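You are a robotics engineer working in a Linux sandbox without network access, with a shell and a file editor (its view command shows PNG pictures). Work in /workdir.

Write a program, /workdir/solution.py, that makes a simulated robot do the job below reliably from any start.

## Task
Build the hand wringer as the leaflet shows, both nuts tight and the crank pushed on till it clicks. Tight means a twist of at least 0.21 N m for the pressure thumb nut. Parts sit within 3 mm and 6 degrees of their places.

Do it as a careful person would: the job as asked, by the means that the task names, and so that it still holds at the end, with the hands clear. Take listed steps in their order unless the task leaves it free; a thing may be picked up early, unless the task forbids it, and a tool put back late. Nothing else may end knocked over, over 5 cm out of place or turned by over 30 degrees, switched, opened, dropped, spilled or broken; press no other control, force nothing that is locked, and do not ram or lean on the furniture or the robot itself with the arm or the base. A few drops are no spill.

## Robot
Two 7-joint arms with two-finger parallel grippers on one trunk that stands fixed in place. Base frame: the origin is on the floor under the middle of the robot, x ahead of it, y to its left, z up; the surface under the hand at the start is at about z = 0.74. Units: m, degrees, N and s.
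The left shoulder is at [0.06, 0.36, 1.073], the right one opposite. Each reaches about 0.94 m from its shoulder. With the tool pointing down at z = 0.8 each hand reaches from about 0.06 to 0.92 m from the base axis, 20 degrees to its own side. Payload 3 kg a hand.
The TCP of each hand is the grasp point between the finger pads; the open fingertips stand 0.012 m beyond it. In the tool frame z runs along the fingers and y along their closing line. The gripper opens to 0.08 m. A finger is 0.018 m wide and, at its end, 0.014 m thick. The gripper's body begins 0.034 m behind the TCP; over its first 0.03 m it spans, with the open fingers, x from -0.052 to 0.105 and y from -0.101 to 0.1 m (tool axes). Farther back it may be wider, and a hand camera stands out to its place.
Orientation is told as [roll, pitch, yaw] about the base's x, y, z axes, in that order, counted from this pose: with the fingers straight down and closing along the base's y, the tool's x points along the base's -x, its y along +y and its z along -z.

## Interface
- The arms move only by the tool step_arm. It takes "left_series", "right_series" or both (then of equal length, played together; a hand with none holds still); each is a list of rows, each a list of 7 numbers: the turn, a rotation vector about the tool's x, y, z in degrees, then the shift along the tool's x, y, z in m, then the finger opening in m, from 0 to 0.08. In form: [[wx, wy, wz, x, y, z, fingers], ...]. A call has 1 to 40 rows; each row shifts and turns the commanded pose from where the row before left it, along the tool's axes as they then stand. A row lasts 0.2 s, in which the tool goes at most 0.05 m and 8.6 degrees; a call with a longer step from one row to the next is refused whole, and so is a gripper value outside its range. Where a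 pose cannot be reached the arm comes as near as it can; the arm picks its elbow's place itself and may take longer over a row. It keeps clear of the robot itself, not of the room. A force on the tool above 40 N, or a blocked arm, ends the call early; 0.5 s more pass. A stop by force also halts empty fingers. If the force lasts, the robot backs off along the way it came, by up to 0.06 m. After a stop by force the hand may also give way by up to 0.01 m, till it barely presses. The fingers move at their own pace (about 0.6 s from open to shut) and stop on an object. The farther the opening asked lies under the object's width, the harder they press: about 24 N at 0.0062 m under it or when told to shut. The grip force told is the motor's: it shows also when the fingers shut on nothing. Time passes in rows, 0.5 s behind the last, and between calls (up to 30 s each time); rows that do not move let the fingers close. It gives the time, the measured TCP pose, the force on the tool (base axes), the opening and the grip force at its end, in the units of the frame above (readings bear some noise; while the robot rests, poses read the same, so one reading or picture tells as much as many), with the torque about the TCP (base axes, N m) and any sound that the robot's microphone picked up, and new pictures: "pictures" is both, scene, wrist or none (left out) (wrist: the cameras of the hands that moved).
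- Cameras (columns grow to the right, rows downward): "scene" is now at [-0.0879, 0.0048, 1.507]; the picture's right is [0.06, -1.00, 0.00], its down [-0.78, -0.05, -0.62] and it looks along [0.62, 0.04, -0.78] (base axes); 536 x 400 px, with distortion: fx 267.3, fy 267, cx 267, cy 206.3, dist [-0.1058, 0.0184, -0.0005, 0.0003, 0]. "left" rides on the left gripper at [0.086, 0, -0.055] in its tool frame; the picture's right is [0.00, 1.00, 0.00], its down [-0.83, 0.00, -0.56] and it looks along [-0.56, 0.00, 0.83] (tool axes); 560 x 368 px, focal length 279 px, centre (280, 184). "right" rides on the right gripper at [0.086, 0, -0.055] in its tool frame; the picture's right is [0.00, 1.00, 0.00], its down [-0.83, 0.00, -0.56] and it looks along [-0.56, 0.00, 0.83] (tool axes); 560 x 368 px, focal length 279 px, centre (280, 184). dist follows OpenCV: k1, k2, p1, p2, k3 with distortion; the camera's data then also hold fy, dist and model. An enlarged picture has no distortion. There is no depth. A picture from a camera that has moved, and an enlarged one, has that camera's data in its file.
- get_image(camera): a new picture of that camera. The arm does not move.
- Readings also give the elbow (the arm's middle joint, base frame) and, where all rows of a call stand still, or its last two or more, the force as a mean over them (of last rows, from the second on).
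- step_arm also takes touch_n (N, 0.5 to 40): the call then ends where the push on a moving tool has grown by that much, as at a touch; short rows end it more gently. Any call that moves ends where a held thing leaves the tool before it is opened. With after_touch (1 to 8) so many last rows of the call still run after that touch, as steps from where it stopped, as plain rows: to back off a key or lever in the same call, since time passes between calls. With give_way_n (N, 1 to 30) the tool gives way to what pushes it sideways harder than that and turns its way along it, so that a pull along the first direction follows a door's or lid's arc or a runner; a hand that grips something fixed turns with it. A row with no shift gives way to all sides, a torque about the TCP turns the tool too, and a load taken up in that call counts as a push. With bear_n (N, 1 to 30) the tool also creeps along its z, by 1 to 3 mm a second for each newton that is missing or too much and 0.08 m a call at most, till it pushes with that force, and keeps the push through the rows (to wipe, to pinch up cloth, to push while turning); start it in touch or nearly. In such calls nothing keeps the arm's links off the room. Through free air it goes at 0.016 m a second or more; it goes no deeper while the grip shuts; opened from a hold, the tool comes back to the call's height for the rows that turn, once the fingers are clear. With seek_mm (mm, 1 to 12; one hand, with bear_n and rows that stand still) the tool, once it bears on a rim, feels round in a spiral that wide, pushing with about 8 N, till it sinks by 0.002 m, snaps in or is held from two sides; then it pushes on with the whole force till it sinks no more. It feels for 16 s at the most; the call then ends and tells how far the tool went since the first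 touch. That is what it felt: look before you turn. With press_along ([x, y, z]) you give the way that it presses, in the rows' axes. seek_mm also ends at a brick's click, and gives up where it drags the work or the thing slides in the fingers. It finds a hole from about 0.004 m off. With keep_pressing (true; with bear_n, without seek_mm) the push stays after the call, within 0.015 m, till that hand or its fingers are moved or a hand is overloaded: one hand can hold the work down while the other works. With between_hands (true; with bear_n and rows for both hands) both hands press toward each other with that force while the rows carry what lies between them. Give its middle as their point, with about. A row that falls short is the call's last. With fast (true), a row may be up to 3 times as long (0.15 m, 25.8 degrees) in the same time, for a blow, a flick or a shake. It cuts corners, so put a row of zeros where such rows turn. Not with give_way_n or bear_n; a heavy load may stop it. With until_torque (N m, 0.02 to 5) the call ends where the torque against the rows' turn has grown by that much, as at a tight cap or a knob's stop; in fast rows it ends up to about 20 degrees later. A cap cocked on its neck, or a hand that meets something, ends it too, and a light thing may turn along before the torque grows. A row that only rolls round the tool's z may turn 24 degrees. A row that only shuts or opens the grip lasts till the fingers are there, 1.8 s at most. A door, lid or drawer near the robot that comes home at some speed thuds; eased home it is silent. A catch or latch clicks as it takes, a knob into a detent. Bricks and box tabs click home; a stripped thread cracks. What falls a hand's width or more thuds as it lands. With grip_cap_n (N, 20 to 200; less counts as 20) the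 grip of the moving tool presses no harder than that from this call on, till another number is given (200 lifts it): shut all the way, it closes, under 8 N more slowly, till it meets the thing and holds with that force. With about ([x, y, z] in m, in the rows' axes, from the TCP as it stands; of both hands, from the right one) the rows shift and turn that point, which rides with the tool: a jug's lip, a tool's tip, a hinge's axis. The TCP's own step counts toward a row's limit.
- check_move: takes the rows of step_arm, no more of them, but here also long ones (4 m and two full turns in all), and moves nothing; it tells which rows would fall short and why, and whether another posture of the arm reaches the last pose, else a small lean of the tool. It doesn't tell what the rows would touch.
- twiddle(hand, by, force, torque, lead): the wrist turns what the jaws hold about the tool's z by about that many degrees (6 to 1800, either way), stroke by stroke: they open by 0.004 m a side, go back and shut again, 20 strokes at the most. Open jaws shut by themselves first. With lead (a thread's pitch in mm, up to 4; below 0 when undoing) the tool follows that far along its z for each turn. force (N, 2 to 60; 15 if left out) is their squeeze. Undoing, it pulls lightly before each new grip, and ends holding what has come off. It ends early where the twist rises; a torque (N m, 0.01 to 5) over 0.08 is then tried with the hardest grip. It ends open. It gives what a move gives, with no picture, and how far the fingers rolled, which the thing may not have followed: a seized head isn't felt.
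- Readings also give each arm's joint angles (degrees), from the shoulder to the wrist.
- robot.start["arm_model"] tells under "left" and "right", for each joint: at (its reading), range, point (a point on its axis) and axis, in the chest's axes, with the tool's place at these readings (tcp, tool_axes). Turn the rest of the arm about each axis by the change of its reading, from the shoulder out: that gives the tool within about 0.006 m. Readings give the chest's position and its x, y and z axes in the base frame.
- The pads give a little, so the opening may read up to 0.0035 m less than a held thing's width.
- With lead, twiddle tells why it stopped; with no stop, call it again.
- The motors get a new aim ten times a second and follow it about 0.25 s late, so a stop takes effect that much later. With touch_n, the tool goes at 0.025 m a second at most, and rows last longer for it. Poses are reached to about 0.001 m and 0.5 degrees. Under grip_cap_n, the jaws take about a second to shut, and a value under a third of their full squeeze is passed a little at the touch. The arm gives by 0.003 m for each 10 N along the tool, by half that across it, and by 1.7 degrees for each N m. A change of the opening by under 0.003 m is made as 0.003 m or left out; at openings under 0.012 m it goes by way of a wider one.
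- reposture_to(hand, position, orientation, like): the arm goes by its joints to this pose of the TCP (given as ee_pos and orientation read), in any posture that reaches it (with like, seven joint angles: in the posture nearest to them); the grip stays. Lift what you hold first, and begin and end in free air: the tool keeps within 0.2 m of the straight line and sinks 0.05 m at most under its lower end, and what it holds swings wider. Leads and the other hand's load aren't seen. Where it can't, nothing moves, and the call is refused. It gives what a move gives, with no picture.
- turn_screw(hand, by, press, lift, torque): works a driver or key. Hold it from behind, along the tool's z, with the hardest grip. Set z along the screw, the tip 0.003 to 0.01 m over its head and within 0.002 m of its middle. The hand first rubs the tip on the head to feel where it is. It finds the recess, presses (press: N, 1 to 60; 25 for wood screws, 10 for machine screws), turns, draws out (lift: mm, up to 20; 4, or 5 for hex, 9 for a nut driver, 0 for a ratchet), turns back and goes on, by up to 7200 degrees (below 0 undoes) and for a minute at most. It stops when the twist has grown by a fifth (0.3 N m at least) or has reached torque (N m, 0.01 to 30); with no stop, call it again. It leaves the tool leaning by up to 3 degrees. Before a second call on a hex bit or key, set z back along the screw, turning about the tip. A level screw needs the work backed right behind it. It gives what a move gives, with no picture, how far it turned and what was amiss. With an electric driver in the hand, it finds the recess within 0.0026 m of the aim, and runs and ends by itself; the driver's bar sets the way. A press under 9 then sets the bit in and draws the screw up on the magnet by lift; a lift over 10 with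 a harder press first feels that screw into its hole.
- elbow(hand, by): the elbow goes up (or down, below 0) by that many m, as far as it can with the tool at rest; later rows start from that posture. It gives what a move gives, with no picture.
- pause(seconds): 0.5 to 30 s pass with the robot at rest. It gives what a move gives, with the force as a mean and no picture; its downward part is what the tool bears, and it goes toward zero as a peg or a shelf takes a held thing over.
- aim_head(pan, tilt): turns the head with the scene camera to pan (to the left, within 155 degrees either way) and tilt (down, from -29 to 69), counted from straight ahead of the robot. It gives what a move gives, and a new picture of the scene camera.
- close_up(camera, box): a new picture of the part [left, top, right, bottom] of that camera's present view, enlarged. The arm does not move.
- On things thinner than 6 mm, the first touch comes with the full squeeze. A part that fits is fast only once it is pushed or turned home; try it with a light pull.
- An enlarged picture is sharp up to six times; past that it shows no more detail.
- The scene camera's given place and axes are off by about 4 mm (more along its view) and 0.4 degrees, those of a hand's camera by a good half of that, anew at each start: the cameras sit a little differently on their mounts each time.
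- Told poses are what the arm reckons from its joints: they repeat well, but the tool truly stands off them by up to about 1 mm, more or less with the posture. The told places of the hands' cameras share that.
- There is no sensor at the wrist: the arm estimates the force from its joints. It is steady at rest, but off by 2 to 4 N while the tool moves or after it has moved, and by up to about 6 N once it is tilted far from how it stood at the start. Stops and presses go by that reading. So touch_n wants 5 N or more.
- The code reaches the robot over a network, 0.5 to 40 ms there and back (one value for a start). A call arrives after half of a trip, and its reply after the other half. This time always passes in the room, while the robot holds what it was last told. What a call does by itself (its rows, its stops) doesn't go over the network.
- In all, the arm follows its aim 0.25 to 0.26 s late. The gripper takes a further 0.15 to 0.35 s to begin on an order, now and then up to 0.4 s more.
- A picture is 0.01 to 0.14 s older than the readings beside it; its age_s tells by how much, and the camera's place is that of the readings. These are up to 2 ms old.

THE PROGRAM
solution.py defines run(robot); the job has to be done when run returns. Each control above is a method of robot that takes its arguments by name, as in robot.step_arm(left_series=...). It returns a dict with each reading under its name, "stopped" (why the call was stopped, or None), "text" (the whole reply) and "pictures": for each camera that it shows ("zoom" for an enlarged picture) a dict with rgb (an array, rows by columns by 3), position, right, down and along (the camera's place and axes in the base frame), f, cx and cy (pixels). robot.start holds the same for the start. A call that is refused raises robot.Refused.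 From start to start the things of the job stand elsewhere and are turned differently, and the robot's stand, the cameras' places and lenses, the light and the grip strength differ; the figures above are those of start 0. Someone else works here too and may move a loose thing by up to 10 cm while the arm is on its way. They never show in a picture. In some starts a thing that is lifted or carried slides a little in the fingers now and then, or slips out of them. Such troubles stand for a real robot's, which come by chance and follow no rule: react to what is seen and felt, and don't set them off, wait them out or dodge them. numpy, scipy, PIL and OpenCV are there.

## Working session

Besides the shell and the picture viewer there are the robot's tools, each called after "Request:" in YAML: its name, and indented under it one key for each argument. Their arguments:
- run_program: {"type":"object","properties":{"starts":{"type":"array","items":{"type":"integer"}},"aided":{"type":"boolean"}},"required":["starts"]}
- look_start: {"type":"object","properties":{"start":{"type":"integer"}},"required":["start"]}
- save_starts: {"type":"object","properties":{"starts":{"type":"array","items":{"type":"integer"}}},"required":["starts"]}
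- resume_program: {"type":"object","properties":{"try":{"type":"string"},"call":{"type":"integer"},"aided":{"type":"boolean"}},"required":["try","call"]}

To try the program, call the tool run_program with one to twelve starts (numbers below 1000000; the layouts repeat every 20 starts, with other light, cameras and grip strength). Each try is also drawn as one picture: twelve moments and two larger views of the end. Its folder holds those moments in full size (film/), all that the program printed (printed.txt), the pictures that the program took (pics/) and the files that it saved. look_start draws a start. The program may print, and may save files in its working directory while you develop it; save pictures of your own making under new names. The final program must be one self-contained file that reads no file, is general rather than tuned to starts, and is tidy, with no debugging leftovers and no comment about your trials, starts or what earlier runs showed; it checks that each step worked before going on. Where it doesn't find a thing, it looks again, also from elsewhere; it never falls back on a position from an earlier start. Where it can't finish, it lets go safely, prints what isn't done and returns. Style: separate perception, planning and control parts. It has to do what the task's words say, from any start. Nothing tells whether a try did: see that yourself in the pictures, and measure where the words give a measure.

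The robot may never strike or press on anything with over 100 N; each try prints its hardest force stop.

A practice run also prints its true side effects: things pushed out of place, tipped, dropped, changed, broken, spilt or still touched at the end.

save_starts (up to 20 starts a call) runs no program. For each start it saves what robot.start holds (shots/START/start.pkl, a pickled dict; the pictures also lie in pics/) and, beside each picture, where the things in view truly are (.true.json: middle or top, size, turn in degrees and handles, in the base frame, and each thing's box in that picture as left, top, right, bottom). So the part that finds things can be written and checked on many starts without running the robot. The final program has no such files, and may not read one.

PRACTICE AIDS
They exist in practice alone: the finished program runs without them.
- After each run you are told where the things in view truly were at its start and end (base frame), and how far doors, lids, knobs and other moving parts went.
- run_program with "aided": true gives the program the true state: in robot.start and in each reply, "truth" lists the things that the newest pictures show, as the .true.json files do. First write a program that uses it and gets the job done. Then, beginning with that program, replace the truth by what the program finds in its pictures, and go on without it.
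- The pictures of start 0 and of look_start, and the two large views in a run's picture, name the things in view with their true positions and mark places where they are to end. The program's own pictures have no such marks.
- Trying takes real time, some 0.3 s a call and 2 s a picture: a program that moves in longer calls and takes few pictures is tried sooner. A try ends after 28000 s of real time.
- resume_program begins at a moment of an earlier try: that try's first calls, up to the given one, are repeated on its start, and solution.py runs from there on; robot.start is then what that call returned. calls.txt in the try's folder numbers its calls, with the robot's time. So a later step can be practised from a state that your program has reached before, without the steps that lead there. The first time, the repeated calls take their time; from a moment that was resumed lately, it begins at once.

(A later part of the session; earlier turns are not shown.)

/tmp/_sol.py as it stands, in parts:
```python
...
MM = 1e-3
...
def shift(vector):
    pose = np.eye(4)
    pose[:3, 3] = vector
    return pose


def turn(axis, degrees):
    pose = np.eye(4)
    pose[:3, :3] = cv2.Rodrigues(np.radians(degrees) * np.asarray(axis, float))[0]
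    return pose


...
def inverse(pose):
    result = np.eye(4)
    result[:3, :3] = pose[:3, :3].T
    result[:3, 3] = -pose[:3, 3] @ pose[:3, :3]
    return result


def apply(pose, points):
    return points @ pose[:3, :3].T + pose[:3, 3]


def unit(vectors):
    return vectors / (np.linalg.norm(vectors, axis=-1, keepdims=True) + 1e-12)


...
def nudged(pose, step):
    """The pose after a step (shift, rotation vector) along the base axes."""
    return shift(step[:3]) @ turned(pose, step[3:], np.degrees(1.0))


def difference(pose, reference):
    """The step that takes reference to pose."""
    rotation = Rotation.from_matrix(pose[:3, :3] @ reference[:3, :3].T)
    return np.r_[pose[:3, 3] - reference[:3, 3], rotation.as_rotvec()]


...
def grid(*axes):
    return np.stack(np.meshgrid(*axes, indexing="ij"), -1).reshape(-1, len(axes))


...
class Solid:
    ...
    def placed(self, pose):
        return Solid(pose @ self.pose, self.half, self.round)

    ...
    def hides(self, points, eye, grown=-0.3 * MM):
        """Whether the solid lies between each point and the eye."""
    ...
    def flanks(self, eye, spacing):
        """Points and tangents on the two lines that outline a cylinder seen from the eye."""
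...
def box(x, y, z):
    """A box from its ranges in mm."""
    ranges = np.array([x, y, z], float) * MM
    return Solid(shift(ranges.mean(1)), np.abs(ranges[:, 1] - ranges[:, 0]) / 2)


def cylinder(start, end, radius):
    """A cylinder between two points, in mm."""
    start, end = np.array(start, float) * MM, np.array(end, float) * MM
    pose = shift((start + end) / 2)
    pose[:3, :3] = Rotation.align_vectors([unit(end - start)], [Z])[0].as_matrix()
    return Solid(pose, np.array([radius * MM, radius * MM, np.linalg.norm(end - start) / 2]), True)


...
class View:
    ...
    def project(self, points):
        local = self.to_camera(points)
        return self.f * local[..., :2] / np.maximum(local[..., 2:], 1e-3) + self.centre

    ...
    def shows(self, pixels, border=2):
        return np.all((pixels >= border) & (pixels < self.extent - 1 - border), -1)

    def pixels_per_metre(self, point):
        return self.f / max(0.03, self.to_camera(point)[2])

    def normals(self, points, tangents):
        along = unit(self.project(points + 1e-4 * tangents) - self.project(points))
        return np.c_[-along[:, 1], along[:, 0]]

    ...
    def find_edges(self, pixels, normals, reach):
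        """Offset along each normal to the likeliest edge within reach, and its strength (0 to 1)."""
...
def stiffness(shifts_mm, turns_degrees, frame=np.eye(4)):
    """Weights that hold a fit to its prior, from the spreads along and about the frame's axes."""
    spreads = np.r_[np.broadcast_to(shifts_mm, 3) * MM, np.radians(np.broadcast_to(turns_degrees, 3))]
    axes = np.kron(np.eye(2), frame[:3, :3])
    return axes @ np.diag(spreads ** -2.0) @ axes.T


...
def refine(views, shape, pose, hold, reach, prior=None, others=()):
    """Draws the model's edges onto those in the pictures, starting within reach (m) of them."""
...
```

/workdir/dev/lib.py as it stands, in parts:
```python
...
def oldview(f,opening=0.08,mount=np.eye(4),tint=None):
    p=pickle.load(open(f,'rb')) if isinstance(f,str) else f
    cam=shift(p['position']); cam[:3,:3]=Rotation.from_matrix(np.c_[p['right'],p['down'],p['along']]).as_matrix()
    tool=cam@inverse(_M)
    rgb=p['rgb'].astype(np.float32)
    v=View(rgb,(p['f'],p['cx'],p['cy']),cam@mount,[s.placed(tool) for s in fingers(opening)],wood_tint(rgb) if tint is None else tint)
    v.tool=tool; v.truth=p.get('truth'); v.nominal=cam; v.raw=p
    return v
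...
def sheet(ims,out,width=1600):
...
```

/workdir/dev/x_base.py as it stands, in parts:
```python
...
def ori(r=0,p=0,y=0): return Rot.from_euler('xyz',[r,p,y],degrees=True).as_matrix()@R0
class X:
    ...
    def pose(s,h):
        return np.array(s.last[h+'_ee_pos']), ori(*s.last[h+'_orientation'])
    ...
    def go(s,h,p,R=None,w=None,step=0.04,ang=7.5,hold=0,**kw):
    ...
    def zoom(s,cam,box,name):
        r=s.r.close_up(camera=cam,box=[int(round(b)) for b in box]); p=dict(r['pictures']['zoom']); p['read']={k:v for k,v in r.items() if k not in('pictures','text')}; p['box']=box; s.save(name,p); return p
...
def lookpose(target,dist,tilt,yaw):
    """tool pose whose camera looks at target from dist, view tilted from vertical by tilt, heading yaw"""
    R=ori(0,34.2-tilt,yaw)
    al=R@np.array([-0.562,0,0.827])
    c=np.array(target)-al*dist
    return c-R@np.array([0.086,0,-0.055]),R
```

View /tmp/a.png

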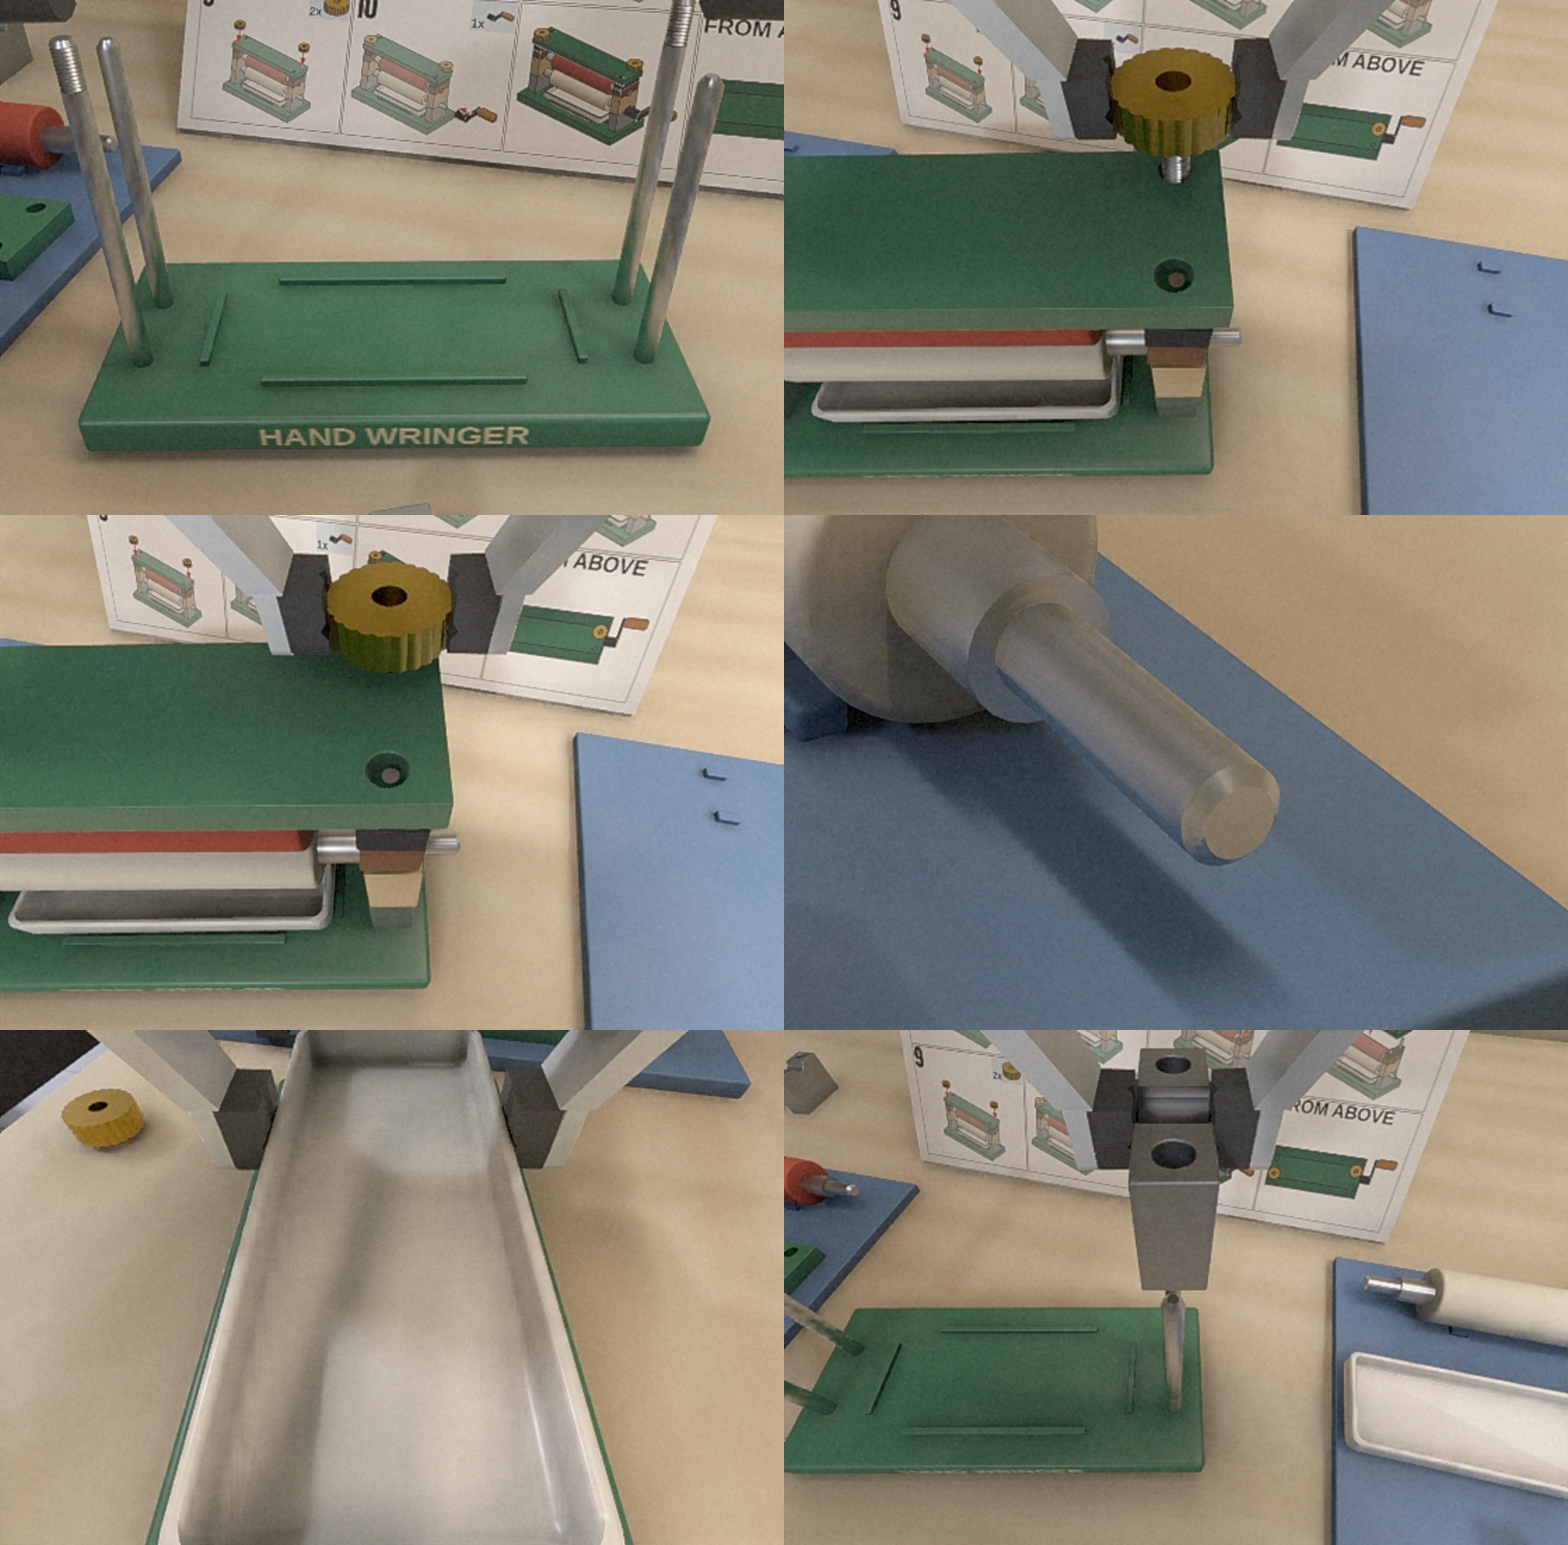

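```bash
cd /workdir && cat > dev/e2.py <<'E'
def run(robot):
    x=X(robot)
    def shot(h,name,target,dist,tilt,yaw,size):
        p,R=lookpose(target,dist,tilt,yaw)
        if p[2]<0.80: return
        q=x.pose(h)[0]
        x.go(h,[q[0],q[1],max(q[2],0.97)]) if q[2]<0.93 and np.linalg.norm(q[:2]-p[:2])>0.02 else None
        x.go(h,[p[0],p[1],max(p[2],0.95)],R)
        x.go(h,p,R,hold=1)
        w=min(560,size*279/dist); hh=w*368/560
        pic=x.zoom(h,[280-w/2,184-hh/2,280+w/2,184+hh/2],name)
    x.go('left',[0.4,0.55,1.05],ori())
    for k,(t,y) in enumerate([(5,13),(35,13),(35,70),(35,-50),(50,13),(40,120)]): shot('right',f'bed_r{k}',[0.501,0.084,0.80],0.33,t,y,0.36)
    for k,(t,y) in enumerate([(15,0),(34,0),(34,90),(50,90),(34,-70)]): shot('right',f'nut_r{k}',[0.347,-0.023,0.747],0.21,t,y,0.07)
    for k,(t,y) in enumerate([(5,0),(34,0),(34,90),(34,-80),(50,45)]): shot('right',f'tray_r{k}',[0.535,-0.184,0.756],0.23,t,y,0.2)
    for k,(t,y) in enumerate([(5,0),(34,0),(34,50),(34,-50)]): shot('right',f'cream_r{k}',[0.614,-0.24,0.767],0.23,t,y,0.28)
    for k,(t,y) in enumerate([(5,0),(34,90),(34,0),(34,-80)]): shot('right',f'crank_r{k}',[0.534,-0.325,0.759],0.21,t,y,0.13)
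    x.go('right',[0.4,-0.4,1.05],ori())
    for k,(t,y) in enumerate([(5,13),(35,13),(35,60),(35,-60),(50,13),(40,-110)]): shot('left',f'bed_l{k}',[0.501,0.084,0.80],0.33,t,y,0.36)
    for k,(t,y) in enumerate([(5,0),(34,0),(34,50),(34,-50)]): shot('left',f'red_l{k}',[0.614,0.38,0.767],0.23,t,y,0.28)
    for k,(t,y) in enumerate([(5,0),(34,0),(34,50),(34,-50)]): shot('left',f'bar_l{k}',[0.535,0.38,0.755],0.23,t,y,0.28)
E
cat dev/x_base.py dev/e2.py > solution.py; sed -i 's/^        print(f"{h} t=.*$/        if s.last["stopped"] or np.linalg.norm(q-p)>0.003: print(h,p,q,s.last["stopped"])/' solution.py; grep -n "print" solution.py
```

```text
30:        if s.last["stopped"] or np.linalg.norm(q-p)>0.003: print(h,p,q,s.last["stopped"])
37:        print(h,'grip',w,'->',s.last[h+'_width'],s.last[h+'_finger_force'],'F',s.last[h+'_wrist_force'],s.extra())
```

Request:
run_program:
  starts: [0]

```text
start 0: the program ran to its end; ended at 176 s after 140 calls; force stops 0; side effects: none; picture: runs/010_start0/film.png
truly, at the start (base frame, m): wringer bed middle [0.501, 0.084, 0.815], turned -77.0 degrees; lower bearing block middle [0.753, 0.445, 0.759], turned -84.0 degrees; middle bearing block middle [0.448, 0.343, 0.767], turned -90.0 degrees; top bearing block middle [0.448, 0.399, 0.758], turned -90.0 degrees; rubber buffer middle [0.39, 0.268, 0.755], turned -165.0 degrees; lower bearing block middle [0.378, 0.05, 0.759], turned 113.0 degrees; middle bearing block middle [0.448, -0.203, 0.767], turned -90.0 degrees; top bearing block middle [0.448, -0.259, 0.758], turned -90.0 degrees; rubber buffer middle [0.448, -0.315, 0.755], turned -90.0 degrees; drip tray middle [0.535, -0.184, 0.756], turned -90.0 degrees; cream drive roller middle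 [0.614, -0.24, 0.767], turned 0.0 degrees; red top roller middle [0.614, 0.38, 0.767], turned 0.0 degrees; top bar middle [0.535, 0.38, 0.755], turned -90.0 degrees; pressure thumb nut middle [0.352, 0.153, 0.747], turned 81.0 degrees; pressure thumb nut middle [0.347, -0.023, 0.747], turned 77.0 degrees; crank middle [0.534, -0.325, 0.759], turned 67.0 degrees
truly, at the end (base frame, m): wringer bed middle [0.501, 0.084, 0.815], turned -77.0 degrees; lower bearing block middle [0.753, 0.445, 0.759], turned -84.0 degrees; middle bearing block middle [0.448, 0.343, 0.767], turned -90.0 degrees; top bearing block middle [0.448, 0.399, 0.758], turned -90.0 degrees; rubber buffer middle [0.39, 0.268, 0.755], turned -165.0 degrees; lower bearing block middle [0.378, 0.05, 0.759], turned 113.0 degrees; middle bearing block middle [0.448, -0.203, 0.767], turned -90.0 degrees; top bearing block middle [0.448, -0.259, 0.758], turned -90.0 degrees; rubber buffer middle [0.448, -0.315, 0.755], turned -90.0 degrees; drip tray middle [0.535, -0.184, 0.756], turned -90.0 degrees; cream drive roller middle [0.614, -0.24, 0.767], turned 0.0 degrees; red top roller middle [0.614, 0.38, 0.767], turned 0.0 degrees; top bar middle [0.535, 0.38, 0.755], turned -90.0 degrees; pressure thumb nut middle [0.352, 0.153, 0.747], turned 81.0 degrees; pressure thumb nut middle [0.347, -0.023, 0.747], turned 77.0 degrees; crank middle [0.534, -0.325, 0.759], turned 67.0 degrees
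```

```bash
cd /workdir && cat > dev/calib.py <<'E'
exec(open('/workdir/dev/lib.py').read())
R='/workdir/runs/010_start0/'
def P(x,y,z,yaw): return shift([x,y,z])@turn(Z,yaw)
def line(a,b,n=30):
    a,b=np.array(a,float),np.array(b,float); t=(np.arange(n)[:,None]+.5)/n
    return np.c_[(a+(b-a)*t)*MM,np.tile(unit(b-a),(n,1))]
def ring(c,u,v,r,n=40):
    t=2*np.pi*(np.arange(n)[:,None]+.5)/n
    return np.c_[(np.array(c)+r*(np.cos(t)*u+np.sin(t)*v))*MM,np.cos(t)*v-np.sin(t)*u]
def flank(a,b,r,eye,n=20):
    s=cylinder(a,b,r); return s.flanks(eye,2*s.half[2]/n)
def solve(objs,mounts0=None,reaches=(3,2,1.5,1,0.8,0.6,0.6),fixmount=False):
    """objs: dict name -> dict(fn(params,eye)->(edges,solids), params, pose, views[(hand,view)], free)"""
    mounts={h:np.zeros(6) for h in 'rl'} if mounts0 is None else dict(mounts0)
    names=list(objs)
    def unpack(x):
        m={'r':x[:6],'l':x[6:12]}; i=12; out={}
        for n in names:
            o=objs[n]; k=len(o['params']); nv=len(o['views'])
            out[n]=(dict(zip(o['params'],x[i:i+k])),x[i+k:i+k+6],x[i+k+6:i+k+6+6*nv].reshape(nv,6)); i+=k+6+6*nv
        return m,out
    def mv(s): return nudged(np.eye(4),np.r_[s[:3]*MM,np.radians(s[3:])])
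    x0=np.concatenate([mounts['r'],mounts['l']]+[np.r_[list(objs[n]['params'].values()),np.zeros(6+6*len(objs[n]['views']))] for n in names])
    sig=np.concatenate([[1e-3]*12 if fixmount else [3,3,4,.3,.3,.3]*2]+[np.r_[[objs[n].get('sig',{}).get(k,2) for k in objs[n]['params']],objs[n].get('free',[.4,.4,.02,.02,.02,.5]),[.4,.4,.4,.04,.04,.04]*len(objs[n]['views'])] for n in names])
    x=x0.copy()
    def geom(x):
        m,out=unpack(x); res=[]
        for n in names:
            o=objs[n]; par,st,vs=out[n]; pose=nudged(o['pose'],np.r_[st[:3]*MM,np.radians(st[3:])])
            for (h,v),e in zip(o['views'],vs):
                v.camera=v.nominal@mv(m[h])@mv(e); v.eye=v.camera[:3,3]
                eye=apply(inverse(pose),v.eye); ed,so=o['fn'](par,eye)
                res.append((n,v,apply(pose,ed[:,:3]),ed[:,3:]@pose[:3,:3].T,[s.placed(pose) for s in so],v.camera.copy()))
        return res
    for reach in reaches:
        corr=[]
        for n,v,pts,tan,so,cam in geom(x):
            seen=v.shows(v.project(pts),4)
            for s in so: seen&=~s.hides(pts,v.eye)
            for s in v.blinds: seen&=~s.hides(pts,v.eye,MM)
            sc=v.pixels_per_metre(pts.mean(0)); nr=v.normals(pts,tan); px=v.project(pts)
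            miss,st=v.find_edges(px,nr,max(2.5,reach*MM*sc))
            corr.append((px+miss[:,None]*nr,nr,np.sqrt(st)*seen,max(0.7,reach*MM*sc/4),seen))
        def fun(x):
            r=[np.sum((v.project(pts)-c[0])*c[1],1)*c[2]/c[3] for (n,v,pts,tan,so,cam),c in zip(geom(x),corr)]
            r=np.concatenate(r); r=np.sign(r)*np.sqrt(np.log1p(r*r))*0.6
            return np.r_[r,(x-x0)/sig]
        x=least_squares(fun,x,x_scale=sig,max_nfev=3,diff_step=None).x
    m,out=unpack(x)
    print('mount',m)
    for n in names: print(n,{k:round(v,2) for k,v in out[n][0].items()},'pose',out[n][1],'view rms',out[n][2].std(0))
    ims=[]
    for (n,v,pts,tan,so,cam),c in zip(geom(x),corr):
        px=v.project(pts)[c[4]]
        im=cv2.resize((255*(v.rgb[...,::-1]/255)**.7).astype(np.uint8),None,fx=1.4,fy=1.4,interpolation=cv2.INTER_CUBIC)
        for u in (px+.5)*1.4-.5: cv2.circle(im,tuple(np.round(u*16).astype(int)),14,(255,255,0),-1,cv2.LINE_AA,4)
        ims.append(np.ascontiguousarray(im[::-1,::-1]))
    return m,ims
def views(name): return [(f.split('_')[-1][0],oldview(f)) for f in sorted(glob.glob(R+name+'_*.pkl'))]
def bed(p,eye):
    a,b,t,l=p['a'],p['b'],p['top'],p['low']; ed=[]; so=[box((-a,a),(-b,b),(l,t))]
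    for s in(-1,1):
        for z in(t,l): ed+=[line((-a+4,s*b,z),(a-4,s*b,z),50),line((s*a,-b+4,z),(s*a,b-4,z),25)]
    for x,y in grid((-1,1),(-1,1)):
        top=p['tall'] if x*y>0 else p['short']; x,y=x*p['rx'],y*p['ry']
        ed+=[flank((x,y,30),(x,y,top-6),p['r'],eye,25),ring((x,y,top),X,Y,p['tip'] if top>140 else p['tip2'],14)]
        so.append(cylinder((x,y,20),(x,y,top-4),p['r']))
    return np.vstack(ed),so
E
cat > /tmp/t.py <<'E'
exec(open('/workdir/dev/calib.py').read())
m,ims=solve({'bed':dict(fn=bed,params=dict(a=115,b=50,top=19.5,low=3,tall=149,short=136,rx=98,ry=18,r=4,tip=2.4,tip2=2.),sig=dict(rx=.02),pose=P(.501,.084,.74,-77),views=views('bed'))})
pickle.dump(m,open('/tmp/mount.pkl','wb'))
sheet([ims[i] for i in(0,4,8,10)],'/tmp/a.png')
E
time python /tmp/t.py
```

```text
mount {'r': array([-0.11,  0.03, -0.52,  0.17, -0.03,  0.15]), 'l': array([-0.16,  0.74, -0.78,  0.52,  0.12, -0.12])}
bed {'a': np.float64(115.03), 'b': np.float64(50.15), 'top': np.float64(20.67), 'low': np.float64(0.89), 'tall': np.float64(148.19), 'short': np.float64(136.93), 'rx': np.float64(98.0), 'ry': np.float64(17.96), 'r': np.float64(3.89), 'tip': np.float64(2.24), 'tip2': np.float64(1.08)} pose [ 0.2   0.7  -0.    0.01  0.02  0.05] view rms [0.22 0.6  0.35 0.02 0.01 0.02]
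real	0m31.034s
user	0m34.122s
sys	0m0.240s
```

View /tmp/a.png

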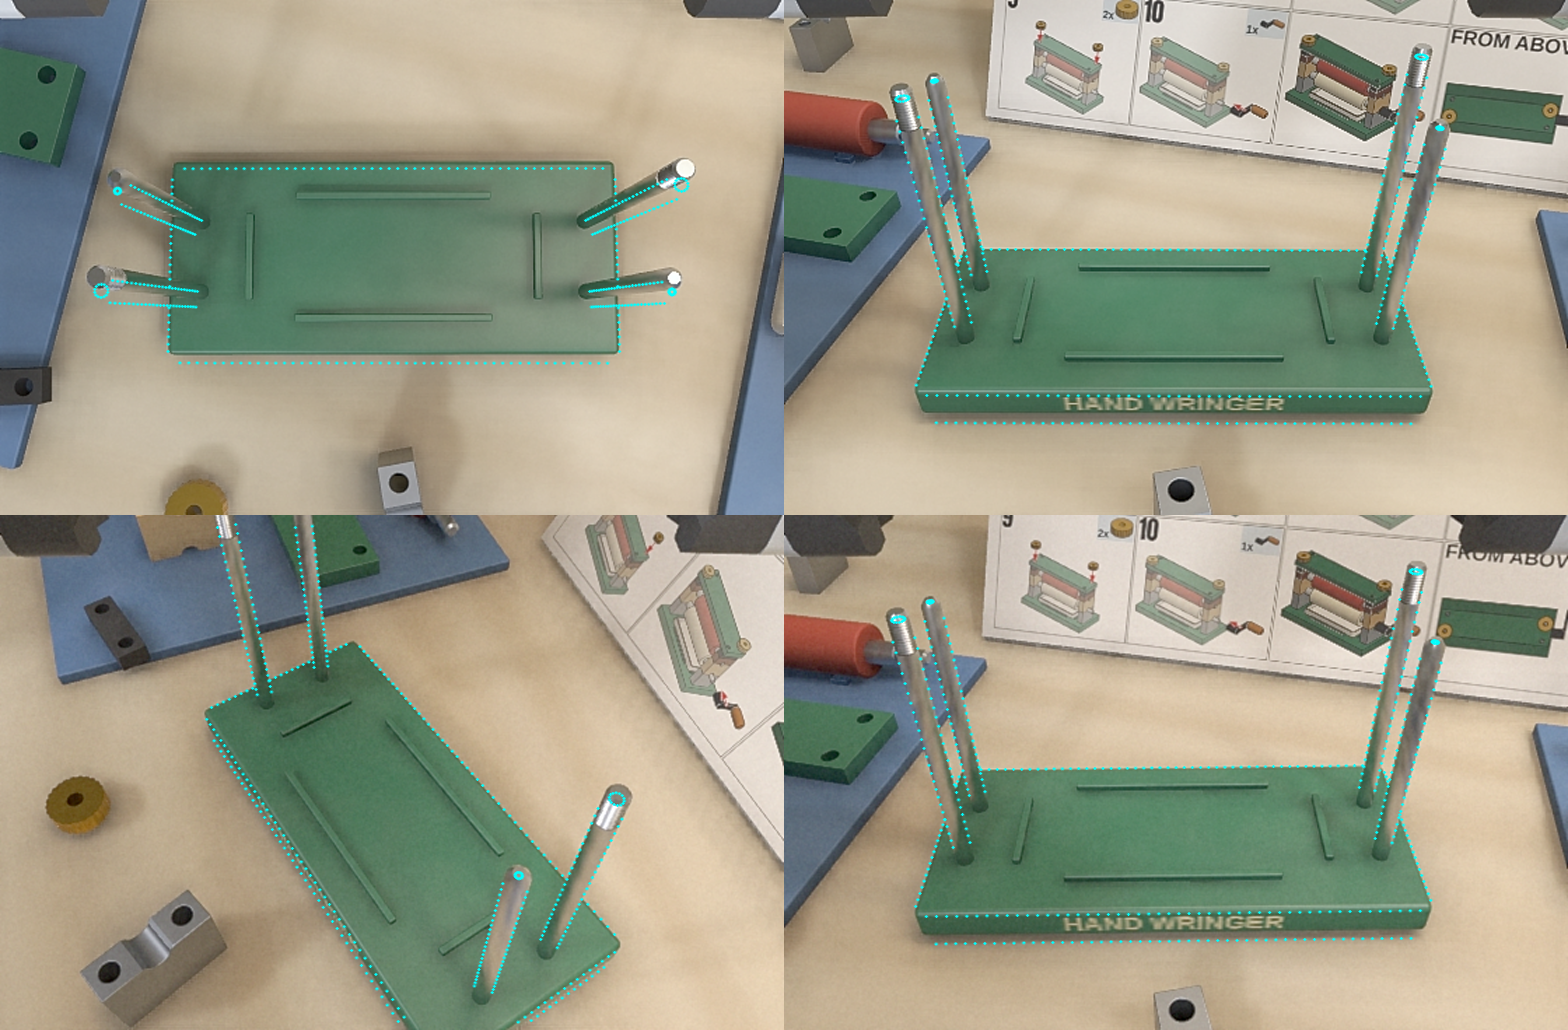

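```bash
cd /workdir && cat >> dev/calib.py <<'E'
def init_mount(vs,shape,pose):
    fits=[refine([v],shape,refine([v],shape,pose,stiffness(6,1),9*MM).pose,stiffness(6,2),3*MM) for v in vs]
    rel=[inverse(v.camera)@f.pose for v,f in zip(vs,fits)]
    W=[np.linalg.cholesky(np.linalg.inv(np.linalg.inv(f.weights+np.eye(6))+np.linalg.inv(stiffness(.5,.08)))).T for f in fits]
    def mv(s): return nudged(np.eye(4),np.r_[s[:3]*MM,np.radians(s[3:])])
    def fun(x):
        B=nudged(pose,np.r_[x[6:9]*MM,0,0,np.radians(x[9])])
        return np.concatenate([w@difference(v.nominal@mv(x[:6])@q,B) for v,q,w in zip(vs,rel,W)]+[x/[3,3,4,.3,.3,.3,10,10,.5,3]])
    r=least_squares(fun,np.zeros(10))
    print('init',r.x,[round(f.support,2) for f in fits]); print(r.fun[:-10].reshape(-1,6))
    return r.x[:6]
E
cat > /tmp/t.py <<'E'
exec(open('/workdir/dev/calib.py').read())
vs=views('bed'); B=P(.501,.084,.74,-77)
m0={h:init_mount([v for k,v in vs if k==h],BED,B) for h in 'rl'}
m,ims=solve({'bed':dict(fn=bed,params=dict(a=115,b=50,top=19.5,low=3,tall=149,short=136,rx=98,ry=18,r=4,tip=2.4,tip2=2.),sig=dict(rx=.02),pose=B,views=vs)},m0)
pickle.dump(m,open('/tmp/mount.pkl','wb'))
sheet([ims[i] for i in(0,4,8,10)],'/tmp/a.png')
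E
time python /tmp/t.py
```

```text
init [ 0.87 -2.16  0.65 -0.06 -0.16  0.31  0.3   1.03 -0.32 -0.12] [0.82, 0.74, 0.8, 0.76, 0.82, 0.8]
[[ 0.49  0.41 -1.36  2.1  -0.5   1.22]
 [-1.15 -0.24  1.72  1.05  2.77 -0.76]
 [ 1.18  1.1  -4.05  6.49 -3.03  2.26]
 [ 0.38  0.11  0.96  0.9   3.99 -0.15]
 [-1.09 -0.52  2.41  0.31  3.92  0.83]
 [ 0.16 -0.9  -0.82  1.7  -0.52 -1.43]]
init [ 1.39 -1.96 -0.48  0.38 -0.05  0.11 -0.12  1.38 -0.33 -0.08] [0.81, 0.76, 0.79, 0.87, 0.8, 0.75]
[[ 1.31 -0.08  1.5  -0.44  3.29 -0.77]
 [-0.93  0.19  0.48  0.39  0.59 -0.77]
 [ 1.59  1.   -1.6   1.91 -1.51  2.23]
 [-0.1   1.2   1.06  1.55  2.31 -1.1 ]
 [-1.69 -0.51  0.76  0.79  0.64 -0.1 ]
 [-0.21 -1.81 -3.33 -4.71  3.69  2.57]]
mount {'r': array([ 0.03, -1.76,  1.98,  0.06, -0.04,  0.19]), 'l': array([ 0.1 , -4.1 ,  2.09,  0.1 ,  0.11, -0.03])}
bed {'a': np.float64(114.59), 'b': np.float64(49.64), 'top': np.float64(18.94), 'low': np.float64(4.86), 'tall': np.float64(149.29), 'short': np.float64(136.34), 'rx': np.float64(98.0), 'ry': np.float64(17.97), 'r': np.float64(3.89), 'tip': np.float64(2.98), 'tip2': np.float64(2.02)} pose [0.47 0.93 0.   0.02 0.01 0.01] view rms [0.22 0.26 0.31 0.01 0.01 0.02]
real	0m32.146s
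user	0m35.387s
sys	0m0.236s
```

View /tmp/a.png

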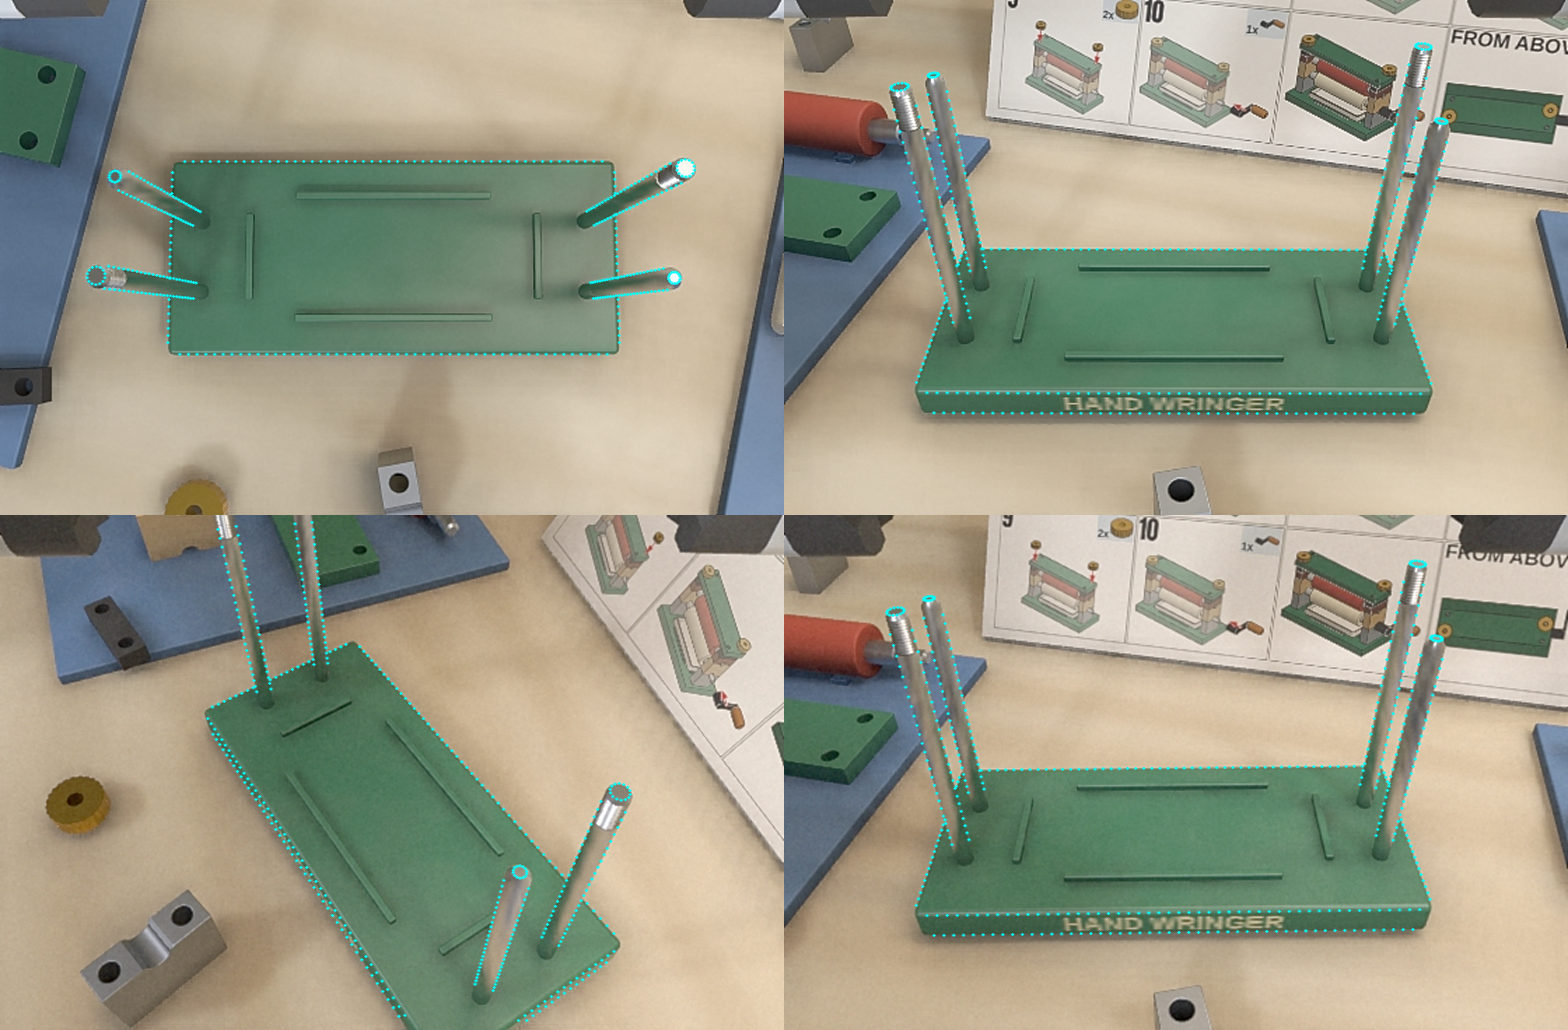

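```bash
cd /workdir && cat >> dev/calib.py <<'E'
def nut(p,eye):
    r,t,l=p['r'],p['top'],p['low']
    return np.vstack([ring((0,0,t),X,Y,r,60),ring((0,0,l),X,Y,r,60),ring((0,0,t),X,Y,p['hole'],30),flank((0,0,l),(0,0,t),r,eye,8)]),[cylinder((0,0,l),(0,0,t),r)]
def tray(p,eye):
    ed=[]
    for s in(-1,1):
        for a,b,z in((p['a'],p['b'],p['top']),(p['ai'],p['bi'],p['topi']),(p['al'],p['bl'],p['low'])):
            ed+=[line((-60,s*b,z),(60,s*b,z),40),line((s*a,-20,z),(s*a,20,z),20)]
    return np.vstack(ed),[box((-p['al'],p['al']),(-p['bl'],p['bl']),(p['low'],p['topi']-1))]
def roller(p,eye):
    so=[cylinder((-p['b'],0,0),(p['b'],0,0),p['R'])]; ed=[flank((-66,0,0),(66,0,0),p['R'],eye,40)]
    for s,e in((-1,p['e0']),(1,p['e1'])):
        so+=[cylinder((s*p['b'],0,0),(s*p['s'],0,0),p['rs']),cylinder((s*p['s'],0,0),(s*(e-1),0,0),p['r'])]
        ed+=[flank((s*72,0,0),(s*86,0,0),p['rs'],eye,8),flank((s*90,0,0),(s*(e-3),0,0),p['r'],eye,12),ring((s*p['b'],0,0),Y,Z,p['Re'],60),ring((s*p['s'],0,0),Y,Z,p['rs'],30),ring((s*e,0,0),Y,Z,p['re'],24)]
    return np.vstack(ed),so
def bar(p,eye):
    a,b,t,l=p['a'],p['b'],p['top'],p['low']; ed=[]
    for s in(-1,1):
        for z in(t,l): ed+=[line((-a+2,s*b,z),(a-2,s*b,z),50),line((s*a,-b+2,z),(s*a,b-2,z),25)]
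    for x,y in grid((-1,1),(-1,1)): ed.append(ring((x*p['rx'],y*p['ry'],6),X,Y,p['hole'],24))
    return np.vstack(ed),[box((-a,a),(-b,b),(l,t))]
def crank(p,eye):
    h=-p['throw']; so=[cylinder((-p['h'],0,0),(p['h'],0,0),p['R']),cylinder((p['mouth'],h,0),(p['back'],h,0),p['Rh']),box((p['a0'],p['back']),(h,0),(-p['w'],p['w'])),cylinder((p['a0'],0,0),(p['back'],0,0),p['boss'])]
    ed=[flank((-17,0,0),(17,0,0),p['R'],eye),flank((-52,h,0),(-25,h,0),p['Rh'],eye),flank((-29,0,0),(-24,0,0),p['boss'],eye,4)]
    ed+=[ring((x,y,0),Y,Z,r) for x,y,r in((p['mouth'],h,p['Rh']),(p['mouth'],h,p['bore']),(p['back'],h,p['Rh']),(-p['h'],0,p['R']),(p['h'],0,p['R']),(p['end'],0,p['re']),(p['a0'],0,p['boss']))]
    ed+=[line((x,h+11,z),(x,-7,z),15) for x,z in grid((p['a0'],p['back']),(-p['w'],p['w']))]
    return np.vstack(ed),so
E
cat > /tmp/t.py <<'E'
exec(open('/workdir/dev/calib.py').read())
m0=pickle.load(open('/tmp/mount.pkl','rb')); out=[]
F=[1,1,.02,.1,.1,.5]
for n,fn,par,pose,pick in [('nut',nut,dict(r=14.7,top=7,low=-3.5,hole=4.2),P(.347,-.022,.747,0),(1,3)),
 ('tray',tray,dict(a=69.5,b=27.5,top=7,ai=67.5,bi=25.5,topi=7,al=68,bl=26,low=-7),P(.535,-.184,.7565,-90),(0,4)),
 ('cream',roller,dict(b=70,R=18,Re=17.5,s=88,rs=7.5,r=5,e0=109,e1=126,re=4),P(.614,-.2315,.767,-90),(0,2)),
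 ('red',roller,dict(b=70,R=18,Re=17.5,s=88,rs=7.5,r=5,e0=109,e1=109,re=4),P(.614,.38,.767,-90),(2,)),
 ('bar',bar,dict(a=112,b=27,top=6,low=-6,rx=98,ry=18,hole=4.7),P(.535,.38,.755,-90),()),
 ('crank',crank,dict(throw=44,h=19,R=10.5,mouth=-54,back=-23.5,Rh=10.5,a0=-29.5,w=6,boss=7.5,bore=5.3,end=23,re=6.5),P(.557,-.341,.7595,-90),(3,))]:
    m,ims=solve({n:dict(fn=fn,params=par,pose=pose,views=views(n),free=F)},m0,fixmount=True)
    out+=[ims[i] for i in pick]
sheet(out,'/tmp/a.png')
E
time python /tmp/t.py | grep -v ^mount | sed 's/np.float64//g'
```

```text
nut {'r': (14.95), 'top': (6.94), 'low': (-3.05), 'hole': (4.3)} pose [ 1.44  0.03  0.   -0.    0.01 -0.  ] view rms [0.08 0.2  0.09 0.01 0.   0.  ]
tray {'a': (69.69), 'b': (27.87), 'top': (7.43), 'ai': (67.77), 'bi': (26.82), 'topi': (6.13), 'al': (69.91), 'bl': (28.2), 'low': (-4.11)} pose [ 0.75  0.64  0.    0.08  0.1  -0.06] view rms [0.14 0.18 0.18 0.01 0.01 0.02]
cream {'b': (67.85), 'R': (18.02), 'Re': (16.81), 's': (88.05), 'rs': (7.96), 'r': (4.82), 'e0': (108.69), 'e1': (125.02), 're': (4.39)} pose [ 1.38  0.18  0.    0.1  -0.   -0.03] view rms [0.06 0.18 0.15 0.01 0.   0.02]
red {'b': (68.9), 'R': (17.91), 'Re': (13.63), 's': (87.92), 'rs': (7.97), 'r': (4.92), 'e0': (109.26), 'e1': (108.87), 're': (3.34)} pose [ 0.96  1.13  0.    0.01 -0.   -0.04] view rms [0.15 0.26 0.13 0.01 0.01 0.01]
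bar {'a': (111.68), 'b': (26.84), 'top': (5.95), 'low': (-5.61), 'rx': (97.86), 'ry': (17.97), 'hole': (4.78)} pose [ 0.44  1.14  0.    0.06 -0.01  0.03] view rms [0.01 0.1  0.14 0.   0.01 0.01]
crank {'throw': (42.96), 'h': (18.52), 'R': (10.5), 'mouth': (-53.48), 'back': (-23.94), 'Rh': (10.35), 'a0': (-29.3), 'w': (6.59), 'boss': (7.99), 'bore': (5.37), 'end': (22.68), 're': (6.02)} pose [ 0.02  1.14 -0.    0.15  0.08  0.05] view rms [0.03 0.07 0.22 0.01 0.   0.01]
real	0m20.488s
user	0m28.886s
sys	0m0.042s
```

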